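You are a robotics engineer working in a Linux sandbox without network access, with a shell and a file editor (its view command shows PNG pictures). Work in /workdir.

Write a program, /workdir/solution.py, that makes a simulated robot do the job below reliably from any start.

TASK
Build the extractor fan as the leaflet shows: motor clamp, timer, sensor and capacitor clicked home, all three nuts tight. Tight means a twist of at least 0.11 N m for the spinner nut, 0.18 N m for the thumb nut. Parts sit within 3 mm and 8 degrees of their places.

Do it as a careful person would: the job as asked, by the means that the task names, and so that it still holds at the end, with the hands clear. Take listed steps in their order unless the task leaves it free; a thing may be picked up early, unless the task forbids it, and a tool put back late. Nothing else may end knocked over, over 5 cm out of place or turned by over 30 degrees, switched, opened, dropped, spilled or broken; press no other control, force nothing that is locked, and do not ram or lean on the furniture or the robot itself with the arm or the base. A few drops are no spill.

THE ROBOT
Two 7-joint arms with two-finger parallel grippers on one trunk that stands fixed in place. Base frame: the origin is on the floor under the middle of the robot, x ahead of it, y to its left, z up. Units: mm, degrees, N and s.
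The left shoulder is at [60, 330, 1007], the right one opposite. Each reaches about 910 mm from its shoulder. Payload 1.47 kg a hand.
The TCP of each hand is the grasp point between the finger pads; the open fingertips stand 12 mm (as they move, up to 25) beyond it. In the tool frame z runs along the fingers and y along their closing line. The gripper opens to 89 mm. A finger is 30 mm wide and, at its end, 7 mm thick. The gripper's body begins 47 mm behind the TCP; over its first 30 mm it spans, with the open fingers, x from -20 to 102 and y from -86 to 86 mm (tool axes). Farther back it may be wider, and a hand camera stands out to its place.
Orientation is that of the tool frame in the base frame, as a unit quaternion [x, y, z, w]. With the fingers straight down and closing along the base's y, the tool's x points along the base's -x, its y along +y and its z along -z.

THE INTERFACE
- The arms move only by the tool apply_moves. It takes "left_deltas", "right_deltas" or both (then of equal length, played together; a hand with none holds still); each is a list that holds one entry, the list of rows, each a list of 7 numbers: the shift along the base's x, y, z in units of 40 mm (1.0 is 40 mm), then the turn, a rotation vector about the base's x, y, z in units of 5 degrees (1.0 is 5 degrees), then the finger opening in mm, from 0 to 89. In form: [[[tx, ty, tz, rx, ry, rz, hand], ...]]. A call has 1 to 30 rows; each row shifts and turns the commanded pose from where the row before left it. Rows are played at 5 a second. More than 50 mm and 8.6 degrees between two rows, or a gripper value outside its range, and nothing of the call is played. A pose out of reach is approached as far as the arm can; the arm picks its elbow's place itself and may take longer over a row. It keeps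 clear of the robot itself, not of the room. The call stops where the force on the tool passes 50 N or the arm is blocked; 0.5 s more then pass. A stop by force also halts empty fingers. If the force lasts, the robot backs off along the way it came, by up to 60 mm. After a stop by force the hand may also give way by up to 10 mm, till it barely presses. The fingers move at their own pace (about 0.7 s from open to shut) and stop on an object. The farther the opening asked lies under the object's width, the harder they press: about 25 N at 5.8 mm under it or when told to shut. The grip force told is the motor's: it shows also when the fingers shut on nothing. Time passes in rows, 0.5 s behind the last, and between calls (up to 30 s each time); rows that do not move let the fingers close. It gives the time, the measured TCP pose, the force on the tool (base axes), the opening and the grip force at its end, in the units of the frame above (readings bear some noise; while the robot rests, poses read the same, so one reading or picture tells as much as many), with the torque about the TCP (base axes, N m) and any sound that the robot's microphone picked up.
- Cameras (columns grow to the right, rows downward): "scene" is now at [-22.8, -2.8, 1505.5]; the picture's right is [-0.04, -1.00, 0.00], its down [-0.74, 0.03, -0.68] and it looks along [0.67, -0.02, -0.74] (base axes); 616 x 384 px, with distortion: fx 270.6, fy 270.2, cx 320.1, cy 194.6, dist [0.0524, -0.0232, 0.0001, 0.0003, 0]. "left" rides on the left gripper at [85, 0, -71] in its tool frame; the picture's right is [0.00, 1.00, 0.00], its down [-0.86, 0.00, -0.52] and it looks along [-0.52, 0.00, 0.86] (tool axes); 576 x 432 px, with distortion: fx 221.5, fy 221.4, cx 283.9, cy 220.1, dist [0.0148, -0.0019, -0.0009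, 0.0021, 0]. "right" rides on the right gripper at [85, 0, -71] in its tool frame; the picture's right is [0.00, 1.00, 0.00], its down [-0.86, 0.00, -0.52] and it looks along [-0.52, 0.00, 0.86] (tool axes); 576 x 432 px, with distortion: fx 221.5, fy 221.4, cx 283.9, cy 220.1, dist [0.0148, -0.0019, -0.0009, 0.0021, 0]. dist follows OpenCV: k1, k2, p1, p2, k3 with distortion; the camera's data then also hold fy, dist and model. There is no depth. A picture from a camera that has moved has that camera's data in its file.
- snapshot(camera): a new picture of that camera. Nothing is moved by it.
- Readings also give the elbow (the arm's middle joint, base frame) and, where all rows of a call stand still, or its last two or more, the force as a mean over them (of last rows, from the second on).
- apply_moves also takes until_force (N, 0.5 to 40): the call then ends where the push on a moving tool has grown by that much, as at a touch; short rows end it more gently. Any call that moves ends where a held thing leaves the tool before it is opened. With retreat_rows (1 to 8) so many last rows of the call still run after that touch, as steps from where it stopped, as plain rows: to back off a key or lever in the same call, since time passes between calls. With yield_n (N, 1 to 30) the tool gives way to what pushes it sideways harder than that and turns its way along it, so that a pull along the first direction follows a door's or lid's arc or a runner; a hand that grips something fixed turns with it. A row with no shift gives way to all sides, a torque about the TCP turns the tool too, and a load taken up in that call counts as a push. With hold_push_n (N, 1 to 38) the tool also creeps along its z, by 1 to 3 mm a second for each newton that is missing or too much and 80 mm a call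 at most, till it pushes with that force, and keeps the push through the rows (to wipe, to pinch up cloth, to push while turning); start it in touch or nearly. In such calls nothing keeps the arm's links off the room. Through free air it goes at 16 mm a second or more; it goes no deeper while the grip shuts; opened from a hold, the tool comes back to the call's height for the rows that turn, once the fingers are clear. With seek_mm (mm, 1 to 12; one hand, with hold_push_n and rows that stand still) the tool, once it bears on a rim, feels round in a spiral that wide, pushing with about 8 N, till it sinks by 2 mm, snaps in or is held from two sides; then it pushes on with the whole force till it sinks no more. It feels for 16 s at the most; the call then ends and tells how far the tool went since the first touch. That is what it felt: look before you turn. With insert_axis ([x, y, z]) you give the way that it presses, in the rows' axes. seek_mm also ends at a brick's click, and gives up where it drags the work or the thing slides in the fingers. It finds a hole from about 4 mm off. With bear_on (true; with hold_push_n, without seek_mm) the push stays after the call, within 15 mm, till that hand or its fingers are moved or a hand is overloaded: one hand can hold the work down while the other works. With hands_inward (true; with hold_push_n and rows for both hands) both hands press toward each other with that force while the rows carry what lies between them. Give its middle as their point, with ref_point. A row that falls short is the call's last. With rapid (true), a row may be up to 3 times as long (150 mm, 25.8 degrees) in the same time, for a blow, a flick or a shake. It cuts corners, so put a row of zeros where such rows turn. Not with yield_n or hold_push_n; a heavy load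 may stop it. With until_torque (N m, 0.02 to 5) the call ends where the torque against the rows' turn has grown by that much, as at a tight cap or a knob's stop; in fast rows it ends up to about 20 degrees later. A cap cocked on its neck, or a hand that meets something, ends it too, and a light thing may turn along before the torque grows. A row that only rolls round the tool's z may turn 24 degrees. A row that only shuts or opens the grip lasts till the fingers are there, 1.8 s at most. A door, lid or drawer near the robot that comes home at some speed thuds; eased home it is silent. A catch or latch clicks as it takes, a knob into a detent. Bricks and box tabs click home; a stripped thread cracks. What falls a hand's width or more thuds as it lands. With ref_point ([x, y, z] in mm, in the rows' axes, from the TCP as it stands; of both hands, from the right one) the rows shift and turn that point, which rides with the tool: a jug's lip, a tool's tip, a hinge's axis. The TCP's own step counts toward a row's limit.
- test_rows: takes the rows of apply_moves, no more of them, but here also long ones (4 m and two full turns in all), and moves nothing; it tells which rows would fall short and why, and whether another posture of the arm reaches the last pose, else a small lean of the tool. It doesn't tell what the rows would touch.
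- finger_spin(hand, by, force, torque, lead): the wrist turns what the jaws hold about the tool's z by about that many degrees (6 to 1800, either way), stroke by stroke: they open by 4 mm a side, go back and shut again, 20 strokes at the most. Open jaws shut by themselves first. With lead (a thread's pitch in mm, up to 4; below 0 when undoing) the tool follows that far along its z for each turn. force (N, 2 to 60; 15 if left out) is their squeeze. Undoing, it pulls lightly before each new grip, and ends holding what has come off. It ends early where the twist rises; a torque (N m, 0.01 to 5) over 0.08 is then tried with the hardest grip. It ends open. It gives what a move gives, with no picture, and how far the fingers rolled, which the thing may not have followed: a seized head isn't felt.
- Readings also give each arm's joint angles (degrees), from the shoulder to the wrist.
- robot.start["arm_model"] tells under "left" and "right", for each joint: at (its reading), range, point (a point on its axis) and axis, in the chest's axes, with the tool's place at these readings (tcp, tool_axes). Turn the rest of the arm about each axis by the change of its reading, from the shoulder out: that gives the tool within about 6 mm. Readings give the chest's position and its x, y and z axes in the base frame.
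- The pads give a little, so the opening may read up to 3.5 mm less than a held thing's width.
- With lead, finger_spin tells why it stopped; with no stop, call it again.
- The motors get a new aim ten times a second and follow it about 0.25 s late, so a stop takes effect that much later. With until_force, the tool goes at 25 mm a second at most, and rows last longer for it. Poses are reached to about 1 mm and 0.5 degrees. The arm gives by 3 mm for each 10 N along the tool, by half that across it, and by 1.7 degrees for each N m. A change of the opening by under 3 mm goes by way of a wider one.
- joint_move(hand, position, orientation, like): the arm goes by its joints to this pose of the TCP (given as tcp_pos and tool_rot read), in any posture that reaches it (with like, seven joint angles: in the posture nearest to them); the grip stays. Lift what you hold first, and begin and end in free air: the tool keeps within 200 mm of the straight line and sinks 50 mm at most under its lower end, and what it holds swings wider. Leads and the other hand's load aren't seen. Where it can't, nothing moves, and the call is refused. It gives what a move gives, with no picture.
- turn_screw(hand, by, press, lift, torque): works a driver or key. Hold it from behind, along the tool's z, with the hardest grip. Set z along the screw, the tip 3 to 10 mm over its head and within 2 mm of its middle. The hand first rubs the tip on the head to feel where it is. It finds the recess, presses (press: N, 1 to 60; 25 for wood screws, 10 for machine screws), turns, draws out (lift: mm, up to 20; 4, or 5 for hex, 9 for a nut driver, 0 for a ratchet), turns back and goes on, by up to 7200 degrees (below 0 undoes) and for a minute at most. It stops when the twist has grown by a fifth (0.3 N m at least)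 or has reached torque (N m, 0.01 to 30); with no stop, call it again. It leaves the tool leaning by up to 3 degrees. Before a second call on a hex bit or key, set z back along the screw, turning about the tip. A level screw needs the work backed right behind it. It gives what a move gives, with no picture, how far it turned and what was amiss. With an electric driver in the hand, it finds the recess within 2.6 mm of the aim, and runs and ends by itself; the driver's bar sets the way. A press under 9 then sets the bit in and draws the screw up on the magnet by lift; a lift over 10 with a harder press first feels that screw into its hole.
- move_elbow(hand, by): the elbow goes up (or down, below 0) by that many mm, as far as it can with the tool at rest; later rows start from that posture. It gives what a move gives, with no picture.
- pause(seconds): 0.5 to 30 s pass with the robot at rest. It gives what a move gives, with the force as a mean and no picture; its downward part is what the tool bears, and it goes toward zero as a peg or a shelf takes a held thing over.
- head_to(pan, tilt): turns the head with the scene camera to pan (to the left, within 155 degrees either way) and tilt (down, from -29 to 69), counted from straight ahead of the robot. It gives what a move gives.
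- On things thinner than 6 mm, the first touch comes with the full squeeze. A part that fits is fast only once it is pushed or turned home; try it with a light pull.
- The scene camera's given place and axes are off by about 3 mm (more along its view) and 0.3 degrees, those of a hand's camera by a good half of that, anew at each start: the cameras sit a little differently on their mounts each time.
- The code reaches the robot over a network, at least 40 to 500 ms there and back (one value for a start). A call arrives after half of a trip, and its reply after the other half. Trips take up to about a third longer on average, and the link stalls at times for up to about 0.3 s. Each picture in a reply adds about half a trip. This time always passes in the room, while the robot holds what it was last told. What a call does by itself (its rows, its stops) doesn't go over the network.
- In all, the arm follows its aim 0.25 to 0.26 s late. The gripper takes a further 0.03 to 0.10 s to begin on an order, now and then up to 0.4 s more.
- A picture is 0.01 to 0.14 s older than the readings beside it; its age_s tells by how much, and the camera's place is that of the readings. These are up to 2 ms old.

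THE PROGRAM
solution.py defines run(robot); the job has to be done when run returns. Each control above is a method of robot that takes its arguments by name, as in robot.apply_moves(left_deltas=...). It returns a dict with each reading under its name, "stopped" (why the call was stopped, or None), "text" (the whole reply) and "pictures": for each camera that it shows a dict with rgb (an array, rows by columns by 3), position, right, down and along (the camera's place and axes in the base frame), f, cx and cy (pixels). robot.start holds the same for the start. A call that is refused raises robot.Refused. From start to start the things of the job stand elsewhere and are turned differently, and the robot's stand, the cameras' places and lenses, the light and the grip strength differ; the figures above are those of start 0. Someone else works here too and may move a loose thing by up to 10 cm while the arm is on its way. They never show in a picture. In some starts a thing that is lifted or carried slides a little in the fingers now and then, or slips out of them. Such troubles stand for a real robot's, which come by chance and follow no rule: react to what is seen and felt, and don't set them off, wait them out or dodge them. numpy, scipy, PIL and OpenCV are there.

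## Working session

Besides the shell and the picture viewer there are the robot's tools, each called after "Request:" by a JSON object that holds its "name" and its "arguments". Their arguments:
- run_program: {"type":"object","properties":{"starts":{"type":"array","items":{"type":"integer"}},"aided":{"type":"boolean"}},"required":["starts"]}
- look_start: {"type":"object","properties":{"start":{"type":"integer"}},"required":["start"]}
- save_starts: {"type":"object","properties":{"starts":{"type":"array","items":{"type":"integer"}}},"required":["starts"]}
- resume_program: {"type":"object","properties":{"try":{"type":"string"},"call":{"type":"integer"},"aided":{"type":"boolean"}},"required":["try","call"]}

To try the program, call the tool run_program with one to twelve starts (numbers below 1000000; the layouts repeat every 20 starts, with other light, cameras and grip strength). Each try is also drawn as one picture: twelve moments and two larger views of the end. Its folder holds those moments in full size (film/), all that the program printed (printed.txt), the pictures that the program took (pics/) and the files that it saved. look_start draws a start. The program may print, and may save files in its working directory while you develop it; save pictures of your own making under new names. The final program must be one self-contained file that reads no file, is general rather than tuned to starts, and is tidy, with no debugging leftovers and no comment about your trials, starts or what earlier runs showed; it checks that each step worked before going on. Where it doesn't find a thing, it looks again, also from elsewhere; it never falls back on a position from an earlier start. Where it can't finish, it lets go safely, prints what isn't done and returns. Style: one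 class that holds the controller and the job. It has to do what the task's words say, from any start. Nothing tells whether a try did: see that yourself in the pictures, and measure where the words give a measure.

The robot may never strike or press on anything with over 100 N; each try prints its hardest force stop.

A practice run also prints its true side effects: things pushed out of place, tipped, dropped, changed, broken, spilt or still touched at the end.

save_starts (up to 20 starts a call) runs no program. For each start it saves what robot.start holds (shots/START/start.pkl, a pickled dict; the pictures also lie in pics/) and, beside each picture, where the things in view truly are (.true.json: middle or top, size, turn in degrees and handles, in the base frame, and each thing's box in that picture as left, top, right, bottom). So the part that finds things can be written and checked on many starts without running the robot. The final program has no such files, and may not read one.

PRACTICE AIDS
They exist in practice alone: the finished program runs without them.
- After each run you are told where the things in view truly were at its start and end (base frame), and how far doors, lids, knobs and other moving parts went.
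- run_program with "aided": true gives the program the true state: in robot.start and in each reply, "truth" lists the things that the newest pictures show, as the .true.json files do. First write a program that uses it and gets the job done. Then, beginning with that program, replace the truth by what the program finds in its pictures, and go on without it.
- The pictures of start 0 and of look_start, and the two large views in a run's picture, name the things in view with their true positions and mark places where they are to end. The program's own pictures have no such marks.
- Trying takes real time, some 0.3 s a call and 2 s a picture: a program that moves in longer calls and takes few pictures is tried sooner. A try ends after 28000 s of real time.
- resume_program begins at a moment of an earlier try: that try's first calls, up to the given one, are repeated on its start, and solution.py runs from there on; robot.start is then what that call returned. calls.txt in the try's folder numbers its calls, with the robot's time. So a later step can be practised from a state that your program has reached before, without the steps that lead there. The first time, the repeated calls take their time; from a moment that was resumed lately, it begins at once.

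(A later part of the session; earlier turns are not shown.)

```bash
cd /workdir/dev; sed -n 285,670p src/4_builder.py
```

```text
            count = 2 if kind.radius > 100 else 3 if kind.radius > 40 else 7
            places = likely_places(kind, views, free, TABLE_HEIGHT, count)
            score, found = detect(self.model(name), kind, views, free, TABLE_HEIGHT, places)
            if score > 0.6:
                self.loose[name] = found
                self.refine(name, views[-2:])
                strike_out(self.prisms(name))

    def overviews(self):
        """Yields views of the whole table, each time from other places."""
        self.withdraw()
        self.command("head_to", pan=0, tilt=47)
        picture = self.robot.snapshot(camera="scene")["pictures"]["scene"]
        scene = make_view(picture, camera_pose(picture),
                          [(self.tool(hand), finger_blocks(89) + BODY_BLOCKS) for hand in SHOULDERS])
        for lookouts in LOOKOUTS:
            views = [scene]
            for hand, x, y in lookouts:
                self.travel(hand, tool_pose((x, y, TABLE_HEIGHT + 330), 180, 25))
                views.append(self.look(hand))
            self.review(views)
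            yield views

    def survey(self, wanted):
        """Looks over the table till the wanted things are found."""
        if not (set(wanted) <= set(self.loose) or any(set(wanted) <= set(self.loose) for _ in self.overviews())):
            raise RuntimeError("not found: " + ", ".join(name for name in wanted if name not in self.loose))

    def scene(self, place, reach):
        """The table top and the known things near a place."""
        return [table_prism(self.table, TABLE_HEIGHT)] + self.surroundings(place, reach)

    def inspect(self, name, place, expected):
        """Looks at a place from four sides, and tells whether a part lies there in any attitude."""
        kind, views = PARTS[name], []
        hand = min(SHOULDERS, key=lambda hand: norm(SHOULDERS[hand] - place))
        if hand not in self.level:
            self.find_level(hand)
        for turn in (45, 135, 225, 315):
            self.travel(hand, tool_pose(place, bearing(hand, place) + turn) @ pose((50, 0, -30)))
            views.append(self.look(hand))
            lay_on_table(views[-1], TABLE_HEIGHT)
        if norm(self.loose[HOUSING][:3, 3] - place) < 200:
            self.refine(HOUSING, views)
        scene, cells = self.scene(place, 200), norm((map_points(0) - place)[..., :2], axis=2) < 60
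        place = next(stray_places(kind, views, scene, cells, TABLE_HEIGHT))
        support, middle, fits = colour_support(kind, views, scene, place), pose(middle_of(kind)), []
        found = any_attitude(kind, support, place)
        standing = [upright(found @ middle, TABLE_HEIGHT),
                    detect(kind.prisms, kind, views, [view.seen for view in views], TABLE_HEIGHT,
                           [(*place[:2], TABLE_HEIGHT)])[1]]
        for guess, turn in [*product([found], (0, 180, 90, -90)), *product(standing, (0, 180))]:
            guess = guess @ turned_over(kind, turn)
            frame, agreement = self.measure(views, kind.prisms, guess, (2, 2, 2, 6, 6, 6 * (kind.period != ROUND)),
                                            scene, guess @ middle, (3, 2, 1.5, 1.5))
            if agreement > 0.33 and support(frame) > 0.12 and lowest(kind.prisms, frame) > TABLE_HEIGHT - 6:
                mark = mark_contrast(MARKS[name], views, scene, frame) if name in MARKS else 0
                fits.append((agreement + support(frame) / 2 + 2 * mark + 0.05 * frame[:3, 2] @ expected[:3, 2], frame))
        if fits:
            frame = max(fits, key=lambda fit: fit[0])[1]
            uphill = np.degrees(np.arctan2(frame[2, 1], frame[2, 0]))
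            self.loose[name] = frame @ pose(yaw=uphill * (kind.period == ROUND))
        return bool(fits)

    def seek(self, name):
        """Finds a fallen part: where it was last laid, or else wherever its colour shows."""
        kind, expected = PARTS[name], self.loose.pop(name, None)
        if expected is not None and self.inspect(name, carried(expected, middle_of(kind)), expected):
            return
        for views in self.overviews():
            near = np.any([norm((map_points(0) - point)[..., :2], axis=2) < 900 for point in SHOULDERS.values()], 0)
            places = stray_places(kind, views, self.scene(np.zeros(3), np.inf), self.table & near, TABLE_HEIGHT)
            if any(self.inspect(name, place, np.eye(4)) for place in islice(places, 2)):
                return
        raise RuntimeError(f"the fallen {name} was not found")

    # ------------------------------------------------------------ planning

    def strain(self, hand, tool, opening, obstacles):
        """How awkward a pose of the tool is; endless if it is out of reach or meets something."""
        reach, turn = stretch(hand, raised(tool, 35)), abs(roll(hand, tool) - 180)
        points, gap = carried(tool, hand_surface(min(89, round(opening)))), 12
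        if (not 230 < reach < FULL_STRETCH - 3 or turn > (145 if tilt(tool) > STEEP else 45)
                or points[:, 2].min() < TABLE_HEIGHT):
            return np.inf
        for prism, low, high in obstacles:
            near = points[((points > low) & (points < high)).all(1)]
            if len(near):
                gap = min(gap, distances(prism, near).min() - (10 if high[2] > TABLE_HEIGHT + 200 else 0))
        return np.inf if gap < 2 else max(0, reach - 600) / 40 + turn / 360 + (12 - gap) ** 2 / 100

    def obstacles(self, place, name=None):
        """The prisms near a place, with boxes round them; of a thing to be held there, only the housing counts."""
        own = placed(self.model(name), place) if name == HOUSING else []
        return boxed(self.surroundings(place[:3, 3], 300, name) + own)

    def plan(self, name, start, goal, period, leans):
        """The easiest way to take a thing from start to goal, or to the goal turned by periods."""
        here, there = self.obstacles(start, name), self.obstacles(goal, name)
        least, best = np.inf, None
        for lean, hand, pinch in product(leans, SHOULDERS, KINDS[name].pinches):
            if lean / 16 >= least:
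                break
            grasps = {way: grasp_pose(pinch, way, lean) for way in pinch.directions}
            taking = {way: self.strain(hand, start @ grasp, pinch.width + 18, here) for way, grasp in grasps.items()}
            if min(taking.values()) >= least:
                continue
            giving = {way: self.strain(hand, goal @ grasp, pinch.width + 10, there) for way, grasp in grasps.items()}
            for first, last in product(grasps, grasps):
                cost = lean / 16 + taking[first] + giving[last]
                if (last - first) % period == 0 and cost < least:
                    least, best = cost, Plan(name, hand, pinch, grasps[first], goal @ pose(yaw=last - first))
        return best

    def seat(self, name):
        return self.loose[HOUSING] @ pose(PARTS[name].seat)

    def plan_to_seat(self, name, start):
        return self.plan(name, start, self.seat(name), PARTS[name].period, SEAT_LEANS)

    def free_spots(self, name, start, keep_clear=()):
        """Empty places on the table for a part, the handiest for both its next moves first."""
        radius = PARTS[name].radius
        margin = cv2.distanceTransform(np.pad(self.table, 1).astype(np.uint8), cv2.DIST_L2, 3)[1:-1, 1:-1] * CELL
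        margin = margin[::8, ::8] - radius
        spots, margin = map_points(TABLE_HEIGHT)[::8, ::8][margin > 35], margin[margin > 35]
        things = [prism for other in self.loose if other != name for prism in self.prisms(other)]
        gap = np.min([distances(prism, spots + (0, 0, 3)) for prism in things + list(keep_clear)], 0) - radius
        cost = np.maximum(0, 60 - gap) / 20 + np.maximum(0, 130 - margin) / 60
        cost += norm(spots - start[:3, 3], axis=1) / 400
        for end in (start, self.seat(name)):
            shoulder = min(SHOULDERS.values(), key=lambda shoulder: norm(shoulder - end[:3, 3]))
            cost += np.maximum(0, norm((spots - shoulder)[:, :2], axis=1) - 650) / 40
        cost[gap < 12] = np.inf
        while np.isfinite(cost.min()):
            spot = spots[cost.argmin()]
            cost[norm(spots - spot, axis=1) < 45] = np.inf
            yield pose(spot)

    def plan_relay(self, name, start, keep_clear=(), onward=True):
        """A move to an empty place, from which the part can go on to its seat."""
        for spot in islice(self.free_spots(name, start, keep_clear), 12):
            plan = self.plan(name, start, spot, ROUND, TABLE_LEANS)
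            if plan and (not onward or self.plan_to_seat(name, plan.goal)):
                return plan
        return None

    def resting_places(self, name, hand, grasp, opening, attitude, stops=()):
        """Yields poses on empty places in which a hand, after some stops, can leave a part in an attitude."""
        kind = PARTS[name]
        rest = pose(-carried(attitude, middle_of(kind))) @ attitude
        rest = raised(rest, -lowest(kind.prisms, rest))
        start = self.loose.get(name, self.tool(hand))
        for spot in islice(self.free_spots(name, upright(start, TABLE_HEIGHT)), 40):
            obstacles, outward = self.obstacles(spot, name), spot @ pose(yaw=bearing(hand, spot[:3, 3]))
            goals = [outward @ pose(yaw=turn - heading(rest @ grasp)) @ rest for turn in range(60, 301, 20)]
            strain, goal = min(((self.strain(hand, goal @ grasp, opening, obstacles), goal) for goal in goals),
                               key=lambda pair: pair[0])
            if strain < 1.2 and self.can_visit(hand, [*stops, goal @ grasp]):
                yield goal

    def righting_ways(self, name, start, rise=0, aside=0):
        """Plans to stand a fallen part up or lay it over, by a grasp that may be higher or off its middle."""
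        kind, ways = PARTS[name], []
        obstacles, floor = self.obstacles(start, name), max(TABLE_HEIGHT, lowest(kind.prisms, start)) + rise
        for pinch, tip, lean in product(kind.pinches, (0, 90, -90), range(-30, 71, 10)):
            for direction in pinch.directions:
                attitude = pose(turn=(0, -tip, 0)) @ pose(yaw=-direction)
                grasp, slack = grasp_pose(pinch, direction, tip + lean), 0
                if (tilt(start @ grasp) < 108 or abs((start @ grasp)[2, 1]) > 0.6
                        or kind.radius > FLAT and (tip or not 0 <= lean <= 40)):
                    continue
                if kind.radius < FLAT:
                    grasp = cornered_grasp(kind, pinch, direction, tip + lean, aside,
                                           [(start, floor), (attitude, lowest(kind.prisms, attitude))])
                    x, _, z = carried(inv(grasp), middle_of(kind))
                    slack = max(abs(x) - 10, z + 6 - fingertip(pinch.width), 0)
                for hand in SHOULDERS if slack < 7 else ():
                    cost = self.strain(hand, start @ grasp, pinch.width + 10, obstacles) + 10 * bool(tip) + slack / 3
                    cost += (180 - tilt(start @ grasp)) / 60 + abs(lean) / 90 + 5 * abs((start @ grasp)[2, 1])
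                    ways.append((cost, Plan(name, hand, pinch, grasp, attitude)))
        return [plan for cost, plan in sorted(ways, key=lambda way: way[0])[:30] if np.isfinite(cost)]

    def plan_righting(self, name):
        """A move that stands a fallen part up on the table, or else lays it so that the next one can."""
        for rise, aside in ((0, 0), (8, 0), (0, 7), (0, -7), (16, 0)):
            for _, hand, pinch, grasp, attitude in self.righting_ways(name, self.loose[name], rise, aside):
                stops = [self.loose[name] @ grasp]
                if not self.can_visit(hand, stops):
                    continue
                for goal in self.resting_places(name, hand, grasp, pinch.width + 10, attitude, stops):
                    if tilt(goal) < 1 or any(tilt(way.goal) < 1 and abs((goal @ way.grasp)[2, 1]) < 0.1
                                             for way in self.righting_ways(name, pose((20, 0, 0)) @ goal)):
                        return Plan(name, hand, pinch, grasp, goal)
        raise RuntimeError(f"no way was found to take up the fallen {name}")

    def in_reach(self, housing):
        """Whether a hand can stand upright over every seat that is still to be worked on."""
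        tools = [housing @ tool_pose(np.add(kind.seat, (0, 0, kind.pinches[0].height + 60)), 0)
                 for name, kind in PARTS.items() if name not in self.done]
        return all(min(stretch(hand, tool) for hand in SHOULDERS) < FULL_STRETCH - 8 for tool in tools)

    def in_the_way(self, sweep):
        return [name for name, frame in self.loose.items() if name in PARTS and min(
            distances(prism, raised(frame, 3)[None, :3, 3])[0] for prism in sweep) < PARTS[name].radius + 8]

    def plan_slide(self):
        """The shortest slide that brings the housing within reach, and the floor that it sweeps."""
        start, least, best = self.loose[HOUSING], np.inf, None
        floor = [Prism(WHITE, box(216, 148), 0, 12)]
        for shift in sorted(product(range(-160, 161, 8), repeat=2), key=norm):
            if norm(shift) >= least:
                break
            goal = pose((*shift, 0)) @ start
            short = pose((*np.multiply(shift, 1 - 6 / max(6, norm(shift))), 0)) @ start
            if self.in_reach(short) and self.in_reach(goal):
                sweep = [prism for share in np.linspace(0, 1, 5)
                         for prism in placed(floor, pose((*np.multiply(shift, share), 0)) @ start)]
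                cost = norm(shift) + 50 * len(self.in_the_way(sweep))
                if cost < least:
                    least, best = cost, (goal, sweep)
        if best is None:
            raise RuntimeError("the housing cannot be brought within reach")
        return best

    # ------------------------------------------------------------ handling

    def hover(self, hand, place, point, lift=0):
        """Brings `point` in the tool over a place in the housing, measures the housing, and gives the view."""
        for _ in range(4):
            self.survey([HOUSING])
            goal = self.loose[HOUSING] @ place
            self.travel(hand, goal @ inv(point))
            view = self.look(hand)
            self.review([view], HOUSING)
            if HOUSING in self.loose and not self.refine(HOUSING, [view], lift=lift):
                del self.loose[HOUSING]
            if HOUSING in self.loose and norm((self.loose[HOUSING] @ place - goal)[:2, 3]) < 8:
                return view
            if HOUSING in self.loose:
                self.loose[HOUSING] = upright(self.loose[HOUSING], TABLE_HEIGHT)
        raise RuntimeError("the housing could not be measured")

    def find_level(self, hand):
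        """Learns from the size at which the housing shows how high a hand's camera truly is."""
        housing = self.loose[HOUSING]
        self.hover(hand, pose(yaw=bearing(hand, housing[:3, 3]) + 180 - heading(housing)), FINGERS_DOWN, 3)
        self.level[hand] = TABLE_HEIGHT - self.loose[HOUSING][2, 3]
        self.loose[HOUSING] = upright(self.loose[HOUSING], TABLE_HEIGHT)

    def sight(self, plan):
        """Brings a hand over the thing that it is to take, and measures that thing anew."""
        name, hand, kind, before = plan.name, plan.hand, KINDS[plan.name], self.loose[plan.name]
        if hand not in self.level:
            self.find_level(hand)
        self.travel(hand, before @ plan.grasp)
        view = self.look(hand)
        self.review([view], name)
        if name not in self.loose or norm((self.loose[name] - before)[:2, 3]) > 20:
            raise RuntimeError(f"the {name} is not where it was")
        if not self.refine(name, [view]) and name not in self.fallen:
            del self.loose[name]
            raise RuntimeError(f"the {name} could not be measured")
        if name not in self.fallen:
            turn = wrapped(heading(self.loose[name]) - heading(before), kind.period) * (kind.period != ROUND)
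            self.loose[name] = pose(self.loose[name][:3, 3], heading(before) + turn)

    def take(self, plan):
        """Closes the fingers on a thing, and measures how it sits in them."""
        name, hand, kind = plan.name, plan.hand, KINDS[plan.name]
        self.sight(plan)
        goal, room = self.loose[name] @ plan.grasp, 10 if name in self.fallen else 18
        obstacles = self.obstacles(self.loose[name], name)
        if np.isinf(self.strain(hand, raised(goal, 1), plan.pinch.width + room - 4, obstacles)):
            raise RuntimeError(f"the {name} has to be taken another way")
        self.opening[hand] = min(89, round(plan.pinch.width + room))
        top = max(corners(prism)[:, 2].max() for prism in placed(kind.prisms, self.loose[name]))
        clear = top + 12 - carried(goal, hand_surface(round(plan.pinch.width)))[:, 2].min()
        self.move(hand, pose(clear * (np.array([0, 0, 1]) - goal[2, 1] * goal[:3, 1])) @ goal, 25)
        if self.move(hand, goal, 5, until_force=5) and self.tool(hand)[2, 3] > goal[2, 3] + 3:
            raise RuntimeError(f"the fingers met something over the {name}")
        if abs(self.grip(hand, 0) - plan.pinch.width) > 3:
            self.grip(hand, plan.pinch.width + room)
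            raise RuntimeError(f"the fingers did not close on the {name}")
        if name in self.fallen:
            del self.loose[name]
            self.held, self.in_hand = plan, inv(plan.grasp)
            return
        view, tool = self.look(hand), self.tool(hand)
        guess, frame = self.loose.pop(name), upright(tool, TABLE_HEIGHT)
        centred = upright(tool @ inv(plan.grasp), TABLE_HEIGHT)
        guess = pose(frame[:3, 1] * (frame[:3, 1] @ (centred - guess)[:3, 3])) @ guess
        if plan.pinch.directions != ANY:
            guess = pose(guess[:3, 3], heading(centred))
        spin = 3 if plan.pinch.directions == ANY and kind.period != ROUND else 0
        found, _ = self.measure([view], self.model(name), guess, (1.5, 0.15, 0, 0, 0, spin),
                                self.surroundings(guess[:3, 3], 100), pose(guess[:3, 3], heading(tool)), (3, 2, 1.5))
        self.held, self.in_hand = plan, inv(tool) @ found

    def check_hold(self, view):
        """Measures how far the load has slid along the fingers, or has turned in them."""
        tool, kind = self.tool(self.held.hand), KINDS[self.held.name]
        before, others = tool @ self.in_hand, self.surroundings(tool[:3, 3], 200)
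        fits = [self.measure([view], kind.prisms, raised(before, -slide), (0, 0, 2, 0, 0, 0), others, radii=(3, 2, 1.5))
                for slide in (0, 2.5, 5, 7.5, 10, -2.5)]
        found, agreement = max(fits, key=lambda fit: fit[1] - 0.02 * norm((fit[0] - before)[:3, 3]))
        if agreement > 0.3 and norm((found - before)[:3, 3]) > 1.2:
            self.in_hand = inv(tool) @ found
        if agreement < 0.5:
            pads = pose(carried(tool, np.array([0, 0, 10])), heading(tool))
            found, better = self.measure([view], kind.prisms, before, (1.5, 0.15, 2, 1, 4, 2 * (kind.period != ROUND)),
                                         others, pads, (6, 4, 3, 2, 1.5))
            if better > agreement + 0.3 and np.radians(norm(turn_between(before, found))) * kind.radius > 2:
                self.in_hand = inv(tool) @ found

    def let_go(self, hand):
        """Opens the fingers a little, and tells the pose that the load had."""
        plan, frame = self.held, self.tool(hand) @ self.in_hand
        self.held = self.in_hand = None
        self.grip(hand, plan.pinch.width + 10)
        return frame

    def set_down(self, goal):
        """Stands the load on an empty place of the table."""
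        name, hand = self.held.name, self.held.hand
        self.travel(hand, goal @ inv(self.in_hand))
        view = self.look(hand)
        self.review([view])
        self.check_hold(view)
        spot = np.array([[*carried(goal, middle_of(PARTS[name]))[:2], TABLE_HEIGHT + 3]])
        if any(distances(prism, spot)[0] < PARTS[name].radius + 5 for prism in self.surroundings(spot[0], 200)):
            raise RuntimeError(f"the place for the {name} is no longer empty")
        self.move(hand, raised(goal, 25) @ inv(self.in_hand), 25)
        if not self.lower(hand, 45, 3):
            raise RuntimeError(f"the {name} did not meet the table")
        self.loose[name] = self.let_go(hand)
        if abs((self.loose[name] - goal)[2, 3]) > 6:
            self.fallen.add(name)
        if name not in self.fallen:
            self.loose[name] = upright(self.loose[name], TABLE_HEIGHT)
        self.rise(hand)

    def relay(self, plan):
        self.take(plan)
        self.set_down(plan.goal)

    def retrieve(self, name):
        """Gets a fallen part to stand upright on the table, unless it turns out to sit in its seat."""
        kind = PARTS[name]
        for _ in range(6):
            self.seek(name)
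            frame, seat = self.loose[name], self.seat(name)
            seat = raised(seat, np.clip((frame - seat)[2, 3], 0, kind.thread))
            turn = wrapped(heading(frame) - heading(seat), kind.period) * (kind.period != ROUND)
            if tilt(frame) < 6 and abs(turn) < 7 and norm((frame - seat)[:3, 3]) < 2.5:
                self.fitted[name] = inv(self.loose[HOUSING]) @ upright(self.loose.pop(name), seat[2, 3])
            elif (tilt(frame) < 10 and frame[2, 3] < TABLE_HEIGHT + 3
                  and self.plan_relay(name, upright(frame, TABLE_HEIGHT), onward=False)):
                self.loose[name] = upright(frame, TABLE_HEIGHT)
            else:
                self.withdraw()
                self.relay(self.plan_righting(name))
                continue
            self.fallen.remove(name)
            return
        raise RuntimeError(f"the {name} could not be stood up")

    def bring_housing_near(self):
        """Slides the housing by a post till its seats are within reach."""
        goal, sweep = self.plan_slide()
        for name in self.in_the_way(sweep):
            plan = self.plan_relay(name, self.loose[name], sweep, False)
            if plan is None:
                raise RuntimeError(f"the {name} cannot be moved out of the housing's way")
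            self.relay(plan)
        plan = self.plan(HOUSING, self.loose[HOUSING], goal, 360, TABLE_LEANS)
        if plan is None:
            raise RuntimeError("the housing cannot be taken hold of")
        self.take(plan)
        tool = self.tool(plan.hand)
        shift = (goal - tool @ self.in_hand)[:2, 3]
        self.play(plan.hand, self.line(plan.hand, tool, pose((*shift, 0)) @ tool, 4), until_force=15)
        self.loose[HOUSING] = upright(self.let_go(plan.hand), TABLE_HEIGHT)
        self.hover(plan.hand, inv(self.loose[HOUSING]) @ self.tool(plan.hand), np.eye(4))

    def insert(self, plan):
```

```bash
cd /workdir/dev; cat src/2_models.py; cat hooks.py
```

```text
# ---------------------------------------------------------------- the fan and its parts

TABLE = np.array([78.0, 98, 84])
WHITE, PALE, GREY, BLACK = (150, 148, 142), (115, 115, 115), (82, 84, 84), (40, 41, 41)
IRON, STEEL, BRASS, COPPER = (59, 60, 58), (111, 110, 105), (107, 87, 30), (115, 68, 34)
BLUE, GREEN, ORANGE, BORE = (54, 85, 139), (50, 109, 68), (171, 98, 38), (40, 20, 5)
FAN_X, SOCKET_X, SOCKET_Y, POST = -34, 74, 46, 50.91


def housing_prisms():
    prisms = [Prism(WHITE, box(216, 148), 0, 14, box(210, 142)),
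              Prism(WHITE, box(214, 146), 0, 6, disc(100, FAN_X)),
              Prism(WHITE, box(47, 47, FAN_X), 6, 18, box(42, 42, FAN_X)),
              Prism(BLACK, disc(29, SOCKET_X), 6, 18, disc(23, SOCKET_X))]
    prisms += [Prism(WHITE, box(*size, FAN_X), 0, 6) for size in ((104, 8), (8, 104), (56, 56))]
    prisms += [Prism(WHITE, box(5, 10, 58.5), 6, 18, at=pose((FAN_X, 0, 0), yaw)) for yaw in range(0, 360, 90)]
    for colour, side in ((GREEN, 1), (BLUE, -1)):
        socket, post = (SOCKET_X, side * SOCKET_Y), (FAN_X + side * POST, side * POST)
        prisms += [Prism(colour, box(41, 33, *socket), 6, 18, box(35, 27, *socket)),
                   Prism(WHITE, disc(14, *post), 6, 76), Prism(STEEL, disc(6, *post), 76, 94)]
    return prisms


def impeller_prisms():
    blade = np.array([[12, -5.6], [43.5, -13], [43.5, 13], [12, 5.6]])
    pitch = pose(turn=(19.4, 0, 0))
    return [Prism(ORANGE, disc(30), 0, 21.7), Prism(BORE, disc(6.3), 0.1, 21.8)] + [
        Prism(ORANGE, blade, -1, 1, at=pose((0, 0, 5.5), yaw) @ pitch) for yaw in range(0, 360, 60)]


def grille_prisms():
    prisms = [Prism(WHITE, disc(117), 0, 5.5, disc(100.5)), Prism(WHITE, disc(30), 0, 21),
              Prism(WHITE, box(4, 104), 0, 5)]
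    prisms += [Prism(WHITE, box(2 * np.sqrt(52 ** 2 - y * y), 3, 0, y), 0.5, 4.5) for y in range(-40, 41, 10)]
    for ear in (POST, -POST):
        prisms += [Prism(WHITE, disc(24, ear, ear), 0, 5.5, disc(7.8, ear, ear)),
                   Prism(WHITE, box(14, 15.7, np.sign(ear) * 59), 0, 5.5, at=pose(yaw=45))]
    return prisms


# A way to pinch a thing: the closing line's directions in its frame, the width met, the height
# of the fingertips, the pinched point, and that point's offset along the closing line.
Pinch = namedtuple("Pinch", "directions width height point offset", defaults=((0, 0), 0))
# period: the turn after which the thing looks the same; seat: its place in the housing;
# entry: how far over the seat it has to be lined up; thread: how far over it a nut comes to rest;
# torque: the twist from which a nut counts as tight.
Kind = namedtuple("Kind", "prisms radius period pinches seat entry clicks thread torque",
                  defaults=((), None, 0, False, 0, 0))
ROUND = 15  # the period of a round thing
FLAT = 40   # parts of a greater radius land flat, and are too wide to be turned over
ANY, SQUARE = range(0, 360, ROUND), range(0, 360, 90)
MODULE_PINCHES = [Pinch((0, 180), 26, 19), Pinch((90, 270), 34, 19)]
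HOUSING, LEAFLET = "fan housing", "leaflet"

PARTS = {
    "motor": Kind([Prism(IRON, box(39.2, 39.2), 0.4, 21.6), Prism(COPPER, disc(24.5), 22, 27.5),
                   Prism(STEEL, disc(5.8), 28, 59.6)],
                  29, 90, [Pinch(SQUARE, 40, 13)], (FAN_X, 0, 6), 12),
    "motor clamp": Kind([Prism(BLACK, box(55, 55), 0, 26, box(49, 49)), Prism(BLACK, box(50, 50), 24, 26, disc(26))],
                        39, 90, [Pinch(SQUARE, 54.5, 8)], (FAN_X, 0, 6), 12, True),
    "timer": Kind([Prism(GREEN, box(32.8, 24.8), 0.6, 35.4)],
                  22, 180, MODULE_PINCHES, (SOCKET_X, SOCKET_Y, 6), 12, True),
    "sensor": Kind([Prism(BLUE, box(32.8, 24.8), 0.6, 35.4)],
                   22, 180, MODULE_PINCHES, (SOCKET_X, -SOCKET_Y, 6), 12, True),
    "capacitor": Kind([Prism(BLACK, disc(21.8), 0.4, 39.5), Prism(WHITE, disc(18.5), 30, 40)],
                      11, ROUND, [Pinch(ANY, 22, 20)], (SOCKET_X, 0, 6), 12, True),
    "impeller": Kind(impeller_prisms(), 45, 60, [Pinch(ANY, 30, 14)], (FAN_X, 0, 34), 32),
    "spinner nut": Kind([Prism(BLACK, disc(25.8), 0.5, 15.5)],
                        13, ROUND, [Pinch(ANY, 25.5, 3)], (FAN_X, 0, 56), 10, False, 6, 0.11),
    "duct ring": Kind([Prism(GREY, disc(108), 0, 69.8, disc(100.5)), Prism(PALE, disc(108), 69.8, 70, disc(100.5))],
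                      54, ROUND, [Pinch(ANY, 5.5, 50, offset=offset) for offset in (50.85, -50.85)],
                      (FAN_X, 0, 6), 12),
    "grille": Kind(grille_prisms(), 84, 180, [Pinch(ANY, 29.7, 7)], (FAN_X, 0, 76), 18),
    **{name: Kind([Prism(BRASS, disc(26), 1, 15.5), Prism(BORE, disc(6), 0.9, 15.6)],
                  13, ROUND, [Pinch(ANY, 26, 3)], (FAN_X + post, post, 81), 13, False, 6, 0.18)
       for name, post in (("first thumb nut", POST), ("second thumb nut", -POST))},
}
# What tells the ends of a plain part apart: the face's height and way out, and the half length
# of a stripe along its middle that is lighter (1) or darker (-1) than the rest.
MARKS = {"timer": (35.4, 1, 11, 1), "sensor": (35.4, 1, 11, 1), "spinner nut": (0.5, -1, 1.5, -1)}
KINDS = {
    HOUSING: Kind(housing_prisms(), 131, 360,
                  [Pinch(ANY, 14, 48, (FAN_X + post, post)) for post in (POST, -POST)]),
    LEAFLET: Kind([Prism(WHITE, np.array([[-96, 0], [97, 0], [38, 265]]), -210, 210,
                         at=pose(turn=(90, 0, 0)))], 231, 120),
    **PARTS,
}


# ---------------------------------------------------------------- the arms and hands

SHOULDERS = {"left": np.array([60.0, 330, 1007]), "right": np.array([60.0, -330, 1007])}
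FINGERS_DOWN = pose(turn=(0, 180, 0))
CAMERA_MOUNT = np.array([[0, -0.8559, -0.5172, 85], [1, 0, 0, 0], [0, -0.5172, 0.8559, -71], [0, 0, 0, 1]])
WRIST_BACK, WRIST_ASIDE, FULL_STRETCH = 247, 76, 640
STEEP = 128  # the tilt under which a tool counts as leaning steeply


def tool_pose(position, yaw, lean=0):
    """Fingers down, closing along y turned by yaw, and leaning towards the camera's side."""
    return pose(position, yaw) @ pose(turn=(0, lean, 0)) @ FINGERS_DOWN


def fingertip(opening):
    """How far the fingertips stand beyond the TCP."""
    return np.sqrt(55 ** 2 - (opening / 2 - 9) ** 2) - 30


def bearing(hand, position):
    x, y = position[:2] - SHOULDERS[hand][:2]
    return np.degrees(np.arctan2(y, x))


def roll(hand, tool):
    """The tool's yaw against the arm: the last joint is in the middle of its range at 180."""
    return (heading(tool) - bearing(hand, tool[:3, 3])) % 360


def stretch(hand, tool):
    """The distance from the shoulder to the wrist joint."""
    way = SHOULDERS[hand] - carried(tool, np.array([0, 0, -WRIST_BACK]))
    x, y, z = way @ tool[:3, :3]
    return np.hypot(np.hypot(x, y) - WRIST_ASIDE, z)


def finger_blocks(opening):
    """The lowest and highest corners of blocks that enclose the fingers and their links."""
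    steps = ((15.5, 0, 7.5, 37, 0), (15.5, 0, 11.5, 45, 17), (22.5, 0, 20, 60, 34), (22.5, 10, 41, 68, 47))
    half, tip = opening / 2, fingertip(opening)
    return [((-x, side * (half + inner), tip - back), (x, side * (half + outer), tip - front))
            for side in (1, -1) for x, inner, outer, back, front in steps]


BODY_BLOCKS = [((-20, -65, -77), (20, 65, -47)), ((-38, -65, -140), (38, 65, -72)),
               ((20, -32, -110), (105, 32, -47)), ((-55, -55, -300), (55, 55, -140))]


@lru_cache(None)
def hand_surface(opening):
    """Points spread over the hand, in the tool frame."""
    points = []
    for blocks, spacing in ((finger_blocks(opening), 8), (BODY_BLOCKS[:3], 12), (BODY_BLOCKS[3:], 30)):
        for low, high in blocks:
            axes = [np.linspace(a, b, int(abs(b - a) / spacing) + 2) for a, b in zip(low, high)]
            grid = np.array(list(product(*axes)))
            points.append(grid[(np.isclose(grid, low) | np.isclose(grid, high)).any(1)])
    return np.vstack(points)


def pad_edges(opening):
    """The sharp edges of the fingers, as points, directions and ways out of the finger."""
    edges = (((-14.41, 0.05, -5.7), (-14.41, 0.05, -31.7), (0, -1, 0)),
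             ((10.4, 0.05, -1.69), (-10.4, 0.05, -1.69), (0, -1, 0)),
             ((15.95, 6.93, -4.85), (15.95, 6.93, -16.85), (0, 1, 0)),
             ((15.95, 3.2, -2.85), (15.95, 5.6, -2.85), (0, 0, 1)),
             ((8.01, 13.84, -21), (8.01, 13.84, -33), (0, 1, 0)))
    lines = []
    for start, end, out in edges:
        line = along(start, end, min(1.6, norm(np.subtract(end, start)) / 5))
        line[:, :3] += (0, opening / 2, fingertip(opening))
        lines.append(np.c_[line, np.tile(out, (len(line), 1))])
    lines = np.vstack(lines)
    return np.vstack([lines, lines * np.tile((1, -1, 1), 3)])


def middle_of(kind):
    return np.array([0, 0, kind.prisms[0].high / 2])


def turned_over(kind, angle):
    """A part's pose after it is tipped about its middle, in its own frame."""
    return pose(middle_of(kind), turn=(0, angle, 0)) @ pose(-middle_of(kind))


def cornered_grasp(kind, pinch, direction, lean, aside, rests):
    """The tool at or beside a part's middle, drawn back off the floor of each (pose, floor height) of rest."""
    grasp = tool_pose(middle_of(kind), direction, lean) @ pose((aside, 0, 10 - fingertip(pinch.width)))
    points = np.vstack([hand_surface(round(pinch.width + room)) for room in (0, 10)])
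    for rest, floor in rests:
        lack = floor + 2 - carried(rest @ grasp, points)[:, 2].min()
        grasp = inv(rest) @ raised(rest @ grasp, max(0, lack))
    return grasp


def grasp_pose(pinch, direction, lean):
    """The tool in the thing's frame; the lowest corner of the fingertips keeps its height."""
    lift = 8 * np.cos(np.radians(lean)) + 15 * np.sin(np.radians(abs(lean)))
    middle = pose((*pinch.point, pinch.height + lift), direction) @ tool_pose((0, pinch.offset, 0), 0, lean)
    return middle @ pose((0, 0, 8 - fingertip(pinch.width)))




# ================= development only =================
import pickle, time, traceback, re
_L = open('log.txt', 'w')
_TN = {'fan housing': HOUSING, 'fan motor': 'motor', 'motor clamp': 'motor clamp', 'timer module': 'timer', 'humidity sensor': 'sensor', 'capacitor': 'capacitor', 'impeller': 'impeller', 'spinner nut': 'spinner nut', 'duct ring': 'duct ring', 'fan grille': 'grille', 'thumb nut': 'thumb nut', 'fan leaflet': LEAFLET}
_D = [0]
def _f(x):
    if isinstance(x, np.ndarray) and x.shape == (4, 4):
        z = x[:3, 2]
        return '<%.1f %.1f %.1f y%.1f t%.1f>' % (*x[:3, 3], heading(x), np.degrees(np.arccos(np.clip(z[2], -1, 1))))
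    if isinstance(x, Plan): return 'Plan(%s %s w%g g%s -> %s)' % (x.name, x.hand, x.pinch.width, _f(x.grasp), _f(x.goal))
    if isinstance(x, (float, np.floating)): return '%.2f' % x
    if isinstance(x, SimpleNamespace): return 'v%s' % getattr(x, 'n', '')
    if isinstance(x, Prism): return 'P'
    if isinstance(x, np.ndarray): return str(x.round(2).tolist()) if x.size < 8 else 'arr'
    if isinstance(x, (list, tuple)): return '[' + ' '.join(map(_f, x[:6])) + ']'
    return str(x)
def log(*a): print(' ' * _D[0] + ' '.join(map(_f, a)), file=_L, flush=True)
class Proxy:
    def __init__(s, r): s.r = r; s.start = r.start; s.Refused = r.Refused; s.n = 0; s.pic = None; s.truth = None
    def __getattr__(s, k):
        def call(**kw):
            s.n += 1; R = getattr(s.r, k)(**kw)
            if k == 'test_rows': log('test', len(list(kw.values())[0][0]), [str(b)[:110] for a, b in R.items() if 'short' in a]); return R
            if k == 'snapshot': s.pic = R['pictures'][kw['camera']]; s.truth = R.get('truth'); R.get('heard') and log('SNAPSHOT HEARD', R['heard']); return R
            h = kw.get('hand') or ('left' if 'left_deltas' in kw else 'right')
            x = {a: b for a, b in R.items() if not a.startswith(('left_', 'right_', 'chest', 'head', 'truth', 'text', 'pictures', 'left joints', 'right joints', 'stopped in')) and a != 't' and b is not None}
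            log('.%d %s t%.0f %s n%s p%s F%s M%s o%s %s' % (s.n, k[:5], R['t'], h[0], len(kw.get(h + '_deltas', [[]])[0]), R[h + '_tcp_pos'], R[h + '_force'], R[h + '_moment'][2], str(R[h + '_opening']) + (' q%s' % [round(q) for q in R[h + '_joint angles']] if k != 'apply_moves' or len(kw[h + '_deltas'][0]) > 7 else ''), re.sub(r'stopped in row (\d+) \(\w+ hand\): the force on the tool changed by as much[^"]*', r'TOUCH \1', str(x))[:260] if x else ''))
            return R
        return call
class Logged(FanBuilder):
    def keep(s, v, hand):
        v.n = s.robot.n; p = dict(s.robot.pic); p['rgb'] = cv2.imencode('.png', p['rgb'])[1]
        pickle.dump(dict(pic=p, hand=hand, camera=v.camera, tool=s.tool(hand) if hand in SHOULDERS else None, opening=s.readings.get(hand + '_opening'), loose=dict(s.loose), fitted=dict(s.fitted), in_hand=s.in_hand, held=s.held and (s.held.name, s.held.grasp), truth=s.robot.truth, table=None if s.table is None else np.packbits(s.table), stack=[f.name for f in traceback.extract_stack() if f.name in _W]), open('v%03d.pkl' % v.n, 'wb'))
    def look(s, hand):
        new = hand not in s.mount; v = super().look(hand); s.keep(v, hand)
        log('look', v, hand, 'bias', s.bias[hand][0], *(('mount', s.mount[hand][:3, 3] - CAMERA_MOUNT[:3, 3]) if new and hand in s.mount else ()))
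        return v
    def measure(s, views, prisms, guess, spread, others, frame=None, *a, **kw):
        r = super().measure(views, prisms, guess, spread, others, frame, *a, **kw); F = guess if frame is None else frame
        if tuple(spread[:2]) != (0, 0): log('measure', ([n for n, k in KINDS.items() if k.prisms is prisms] + [HOUSING])[0], F[:3, :3].T @ (r[0] - guess)[:3, 3], F[:3, :3].T @ turn_between(guess, r[0]), r[1])
        return r
    def review(s, views, focus=None):
        b = dict(s.loose); super().review(views, focus)
        for n in KINDS:
            if (n in b) != (n in s.loose) or n in b and norm((b[n] - s.loose[n])[:3, 3]) > 8: log('CHANGE', n, b.get(n), s.loose.get(n))
        for t in s.robot.truth or ():
            n = _TN[t['name']]; c = [(norm(f[:2, 3] - t['centre'][:2]), m) for m, f in s.loose.items() if m == n or n == 'thumb nut' and n in m]
            if c and min(c)[0] > 6 and t['foot_top_z'][0] < 743 or t['tilt'] > 3 and t['foot_top_z'][0] < 743: log('TRUTH differs', n, t['centre'], t['yaw'], t['tilt'])
    def check_hold(s, view):
        b = s.in_hand; super().check_hold(view); tr = [t for t in s.robot.truth or () if _TN[t['name']] in s.held.name and norm(np.subtract(t['centre'], s.tool(s.held.hand)[:3, 3])) < 75]
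        log('hold', (s.in_hand - b)[2, 3], s.tool(s.held.hand) @ s.in_hand, [(t['centre'], t['yaw'], t['tilt'], t['foot_top_z']) for t in tr])
    def overviews(s):
        for views in super().overviews():
            pickle.dump(dict(pic={**views[0].lens, 'rgb': cv2.imencode('.png', views[0].lens['rgb'])[1]}, clear=views[0].clear, camera=views[0].camera), open('s%03d.pkl' % views[-1].n, 'wb'))
            yield views
    def inspect(s, name, place, expected):
        t0 = time.process_time(); r = super().inspect(name, place, expected)
        log('INSPECT', name, r, s.robot.n, *((carried(s.loose[name], middle_of(PARTS[name])), tilt(s.loose[name])) if r else ()), 'true', sorted([(t['centre'], t['yaw'], t['tilt']) for t in s.robot.truth or () if _TN[t['name']] == name or _TN[t['name']] == name[-9:]], key=lambda t: norm(t[0] - place))[:1], 'cpu', time.process_time() - t0)
        return r
    def lower(s, hand, *a):
        r = super().lower(hand, *a)
        if s.in_hand is not None and HOUSING in s.loose and s.held.name in PARTS:
            e = inv(s.seat(s.held.name)) @ s.tool(hand) @ s.in_hand
            if norm(e[:2, 3]) < 20: log('LOW', s.held.name, e, r)
        return r
    def straddle(s, name, hand, twist):
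        r = super().straddle(name, hand, twist); log('NUT', s.thread_left(name), r, carried(inv(s.tool(hand)), r)[:2]); return r
    def confirm(s, name, hand):
        r = super().confirm(name, hand)
        log('TRUTH', [(t['name'], t['centre'], t['yaw'], t['tilt'], t['foot_top_z']) for t in s.robot.truth or () if _TN[t['name']] in (HOUSING, name) or _TN[t['name']] == name[-9:]]); return r
_W = 'survey plan_to_seat plan_relay take set_down bring_housing_near insert click screw confirm fit hover find_level check_hold settle recover press relatch tighten park retrieve seek inspect plan_righting'.split()
def _wrap(k):
    f = getattr(Logged, k, None)
    if f is None: return
    def g(s, *a, **kw):
        quiet = k in ('settle', 'check_hold', 'hover', 'survey', 'recover', 'plan_to_seat', 'park', 'relatch')
        if not quiet: log('>' + k, *a)
        _D[0] += 1
        try: r = f(s, *a, **kw)
        except Exception as e:
            _D[0] -= 1; log('!' + k, repr(e)); raise
        _D[0] -= 1
        if k == 'settle': log('settled', (a[1] - s.tool(a[0]) @ a[2])[:3, 3], turn_between(s.tool(a[0]) @ a[2], a[1]))
        elif r is not None and not quiet: log('<' + k, r)
        return r
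    setattr(Logged, k, g)
for _k in _W: _wrap(_k)
def run(robot):
    t0 = time.time(); b = Logged(Proxy(robot))
    try: b.build()
    except Stop: print('STOP')
    except Exception: print(traceback.format_exc()[-400:]); log(traceback.format_exc())
    log('END', b.done, 'real %.0f cpu %.0f' % (time.time() - t0, time.process_time()))

class Stop(BaseException): pass
_fails = [0]
_fit = Logged.fit
def _fit2(s, name):
    try: return _fit(s, name)
    except Exception as e:
        if not isinstance(e, RuntimeError): log(traceback.format_exc())
        _fails[0] += 1
        if _fails[0] >= MAXFAIL: raise Stop()
        raise
Logged.fit = _fit2
MAXFAIL = 14
```

```bash
cd /workdir/runs; ls | tail -12; grep -n "thumb" 036_start159/log.txt | head -60; cat 036_start159/printed.txt
```

```text
035_start149
035_start150
036_start151
036_start152
036_start154
036_start156
036_start157
036_start158
036_start159
036_start161
036_start163
036_start165
22:  measure first thumb nut [-0.27, 0.31, 0.0] [0.0, 0.0, 0.0] 0.58
23:  measure second thumb nut [-0.19, 0.44, 0.0] [0.0, 0.0, 0.0] 0.70
36:  CHANGE first thumb nut None <507.2 -439.7 740.0 y-0.0 t0.0>
37:  CHANGE second thumb nut None <534.8 -262.1 740.0 y-0.0 t0.0>
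513:>fit first thumb nut
514: >take Plan(first thumb nut right w26 g<-2.3 0.6 29.7 y165.0 t172.0> -> <714.2 -101.2 821.0 y36.6 t0.0>)
517:  measure first thumb nut [1.19, -1.48, 0.0] [0.0, 0.0, 0.0] 0.49
523: >insert Plan(first thumb nut right w26 g<-2.3 0.6 29.7 y165.0 t172.0> -> <714.2 -101.2 821.0 y36.6 t0.0>)
526:  !hover RuntimeError('the first thumb nut slipped out of the fingers')
527: !insert RuntimeError('the first thumb nut slipped out of the fingers')
528:!fit RuntimeError('the first thumb nut slipped out of the fingers')
530:>fit first thumb nut
531: >retrieve first thumb nut
532:  >seek first thumb nut
540:   >inspect first thumb nut [602.5, -472.5, 752.0] <0.0 0.0 0.0 y-0.0 t0.0>
549:    measure first thumb nut [0.09, 0.01, -2.27] [0.44, 2.17, -0.0] 0.80
550:    measure first thumb nut [-0.7, -0.08, 1.4] [-0.38, 1.78, 0.0] 0.80
551:    measure first thumb nut [3.03, -0.41, -0.95] [-1.96, -10.03, -0.0] 0.43
552:    measure first thumb nut [-0.18, 0.06, 0.72] [0.66, -9.3, 0.0] 0.46
553:    measure first thumb nut [0.31, -0.19, -0.84] [-0.74, 0.86, -0.0] 0.80
554:    measure first thumb nut [-0.55, 0.08, -0.04] [0.94, 0.65, -0.0] 0.81
555:    measure first thumb nut [0.49, -0.59, -0.9] [0.03, -0.83, 0.0] 0.83
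556:    measure first thumb nut [-0.2, -0.64, -0.09] [-0.59, -1.24, -0.0] 0.81
557:    INSPECT first thumb nut True 326 [602.88, -475.59, 746.85] 0.83 true [] cpu 4.32
559:  >plan_relay first thumb nut <603.0 -475.6 740.0 y1.8 t0.0>
560:  <plan_relay Plan(first thumb nut right w26 g<0.0 -0.0 27.9 y165.0 t180.0> -> <610.0 -480.0 740.0 y-0.0 t0.0>)
561: >take Plan(first thumb nut right w26 g<-2.3 0.6 29.7 y165.0 t172.0> -> <714.2 -101.2 821.0 y36.6 t0.0>)
564:  measure first thumb nut [0.28, 0.58, 0.0] [0.0, 0.0, 0.0] 0.84
570: >insert Plan(first thumb nut right w26 g<-2.3 0.6 29.7 y165.0 t172.0> -> <714.2 -101.2 821.0 y36.6 t0.0>)
584:  LOW first thumb nut <0.5 0.1 -0.5 y104.9 t0.1> False
585: !insert RuntimeError('the first thumb nut slides over its thread, so it is the wrong way up')
586:!fit RuntimeError('the first thumb nut slides over its thread, so it is the wrong way up')
593: !set_down RuntimeError('the first thumb nut slipped out of the fingers')
594:!recover RuntimeError('the first thumb nut slipped out of the fingers')
595:>fit first thumb nut
596: >retrieve first thumb nut
597:  >seek first thumb nut
603:>fit first thumb nut
604: >retrieve first thumb nut
605:  >seek first thumb nut
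613:   >inspect first thumb nut [697.5, -312.5, 752.0] <0.0 0.0 0.0 y-0.0 t0.0>
622:    measure first thumb nut [-0.56, -0.64, 0.16] [1.05, 2.62, 0.0] 0.59
623:    measure first thumb nut [-0.21, -0.9, -1.02] [-0.58, 2.3, 0.0] 0.59
624:    measure first thumb nut [0.05, -0.6, -0.53] [0.73, -6.46, 0.0] 0.36
625:    measure first thumb nut [0.68, 0.58, 0.59] [0.27, 0.58, -0.0] 0.32
626:    measure first thumb nut [-0.18, -1.13, -0.64] [-2.58, 2.86, -0.0] 0.43
627:    measure first thumb nut [-0.92, -1.46, 0.57] [0.11, 4.71, -0.0] 0.46
628:    measure first thumb nut [0.41, -1.7, -1.17] [-3.76, -1.35, 0.0] 0.43
629:    measure first thumb nut [-0.4, -0.46, 1.09] [2.99, -0.63, 0.0] 0.43
630:    INSPECT first thumb nut True 362 [694.13, -314.22, 752.23] 90.19 true [] cpu 8.45
633:  >plan_righting first thumb nut
639:  <plan_righting Plan(first thumb nut right w26 g<14.9 0.0 7.8 y0.0 t90.0> -> <602.3 -320.1 752.9 y-179.0 t90.0>)
640:  >take Plan(first thumb nut right w26 g<14.9 0.0 7.8 y0.0 t90.0> -> <602.3 -320.1 752.9 y-179.0 t90.0>)
643:   measure first thumb nut [-0.25, -0.61, 0.0] [0.0, -0.0, -0.0] 0.88
656:  >seek first thumb nut
657:   >inspect first thumb nut [609.78, -319.88, 749.89] <602.0 -320.0 749.9 y-179.0 t90.0>
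666:    measure first thumb nut [0.76, 0.36, 0.55] [7.28, -0.16, 0.0] 0.64
667:    measure first thumb nut [-0.72, -1.77, -1.34] [-6.97, -0.65, -0.0] 0.64
668:    measure first thumb nut [0.68, -2.16, 1.54] [2.07, -4.35, -0.0] 0.40
669:    measure first thumb nut [-1.67, -1.62, 0.36] [-4.35, 6.71, -0.0] 0.42
the first thumb nut slipped out of the fingers
the first thumb nut slides over its thread, so it is the wrong way up
the first thumb nut slipped out of the fingers
the right arm was stopped: stopped in row 1 (right hand): the held thing left the tool; the commanded pose is now the measured one
the first thumb nut did not come tight
the first thumb nut did not come tight
the first thumb nut did not come tight
the first thumb nut did not come tight
Not done: first thumb nut, second thumb nut
```

```bash
cd /workdir/runs; for d in 030_* 032_* 034_* 035_* 036_*; do echo -n "$d: "; grep "LOW .*nut" $d/log.txt | sed -E 's/.*LOW (\w+) [a-z ]*<[^ ]+ [^ ]+ ([^ ]+) .*> (\w+)/\1:\2/' | tr '\n' ' '; echo; done
```

```text
030_start110: spinner:6.1 first:7.7 second:11.4 second:10.9 second:6.0 
030_start111: spinner:6.1 first:11.2 first:6.3 second:7.7 
030_start112: spinner:6.0 first:5.6 second:8.8 
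030_start113: spinner:7.4 first:6.1 
030_start114: spinner:6.0 first:5.6 second:5.8 
030_start115: spinner:6.2 first:7.3 second:5.8 
030_start116: spinner:5.9 first:11.4 first:6.1 second:5.6 
030_start117: spinner:6.1 first:6.0 second:11.6 second:5.7 
030_start118: spinner:6.0 first:5.6 
030_start119: spinner:6.2 first:11.9 first:5.8 
032_start123: spinner:8.6 first:6.4 second:5.5 
032_start133: spinner:6.0 first:5.9 second:5.6 
032_start135: spinner:6.1 first:13.2 first:10.4 first:5.7 second:6.0 
032_start137: spinner:5.9 first:6.2 second:12.0 second:6.1 
032_start138: spinner:6.0 first:5.8 second:7.1 
032_start139: spinner:6.0 first:13.4 first:7.9 second:12.6 second:12.5 second:11.8 second:11.8 second:6.0 
034_start153: spinner:8.5 first:6.1 second:5.8 
034_start155: spinner:6.2 first:11.7 first:6.2 second:11.1 second:6.0 
035_start140: spinner:6.3 first:7.4 second:6.2 
035_start141: spinner:8.6 spinner:5.9 first:10.8 first:6.2 second:11.8 second:10.8 second:5.8 
035_start142: spinner:6.1 first:6.1 second:6.1 
035_start144: spinner:6.1 first:4.8 second:7.7 
035_start145: spinner:5.8 first:5.9 second:11.9 second:5.9 
035_start146: spinner:6.0 first:11.6 first:12.1 first:6.2 second:11.7 second:11.8 second:5.4 
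035_start147: spinner:6.0 first:11.7 first:10.9 first:10.6 first:4.2 second:7.5 
035_start148: spinner:5.7 first:7.4 second:5.5 
035_start149: spinner:6.0 first:5.9 second:10.9 second:6.0 
035_start150: spinner:6.5 first:7.7 second:5.8 
036_start151: spinner:6.0 first:12.1 first:6.3 second:5.8 
036_start152: spinner:5.9 first:12.0 first:6.0 second:6.2 
036_start154: spinner:7.5 first:7.8 second:10.5 second:5.6 
036_start156: spinner:9.0 spinner:5.8 first:5.6 second:6.3 
036_start157: spinner:6.0 first:5.5 second:5.8 
036_start158: spinner:5.6 first:6.1 second:8.2 second:8.2 second:8.0 
036_start159: spinner:5.9 first:-0.5 first:14.0 first:14.2 first:1.6 
036_start161: spinner:6.1 first:7.7 second:12.2 second:7.1 
036_start163: spinner:5.9 first:11.7 first:11.3 first:5.9 second:5.6 
036_start165: spinner:5.3 first:6.4 second:6.0 
```

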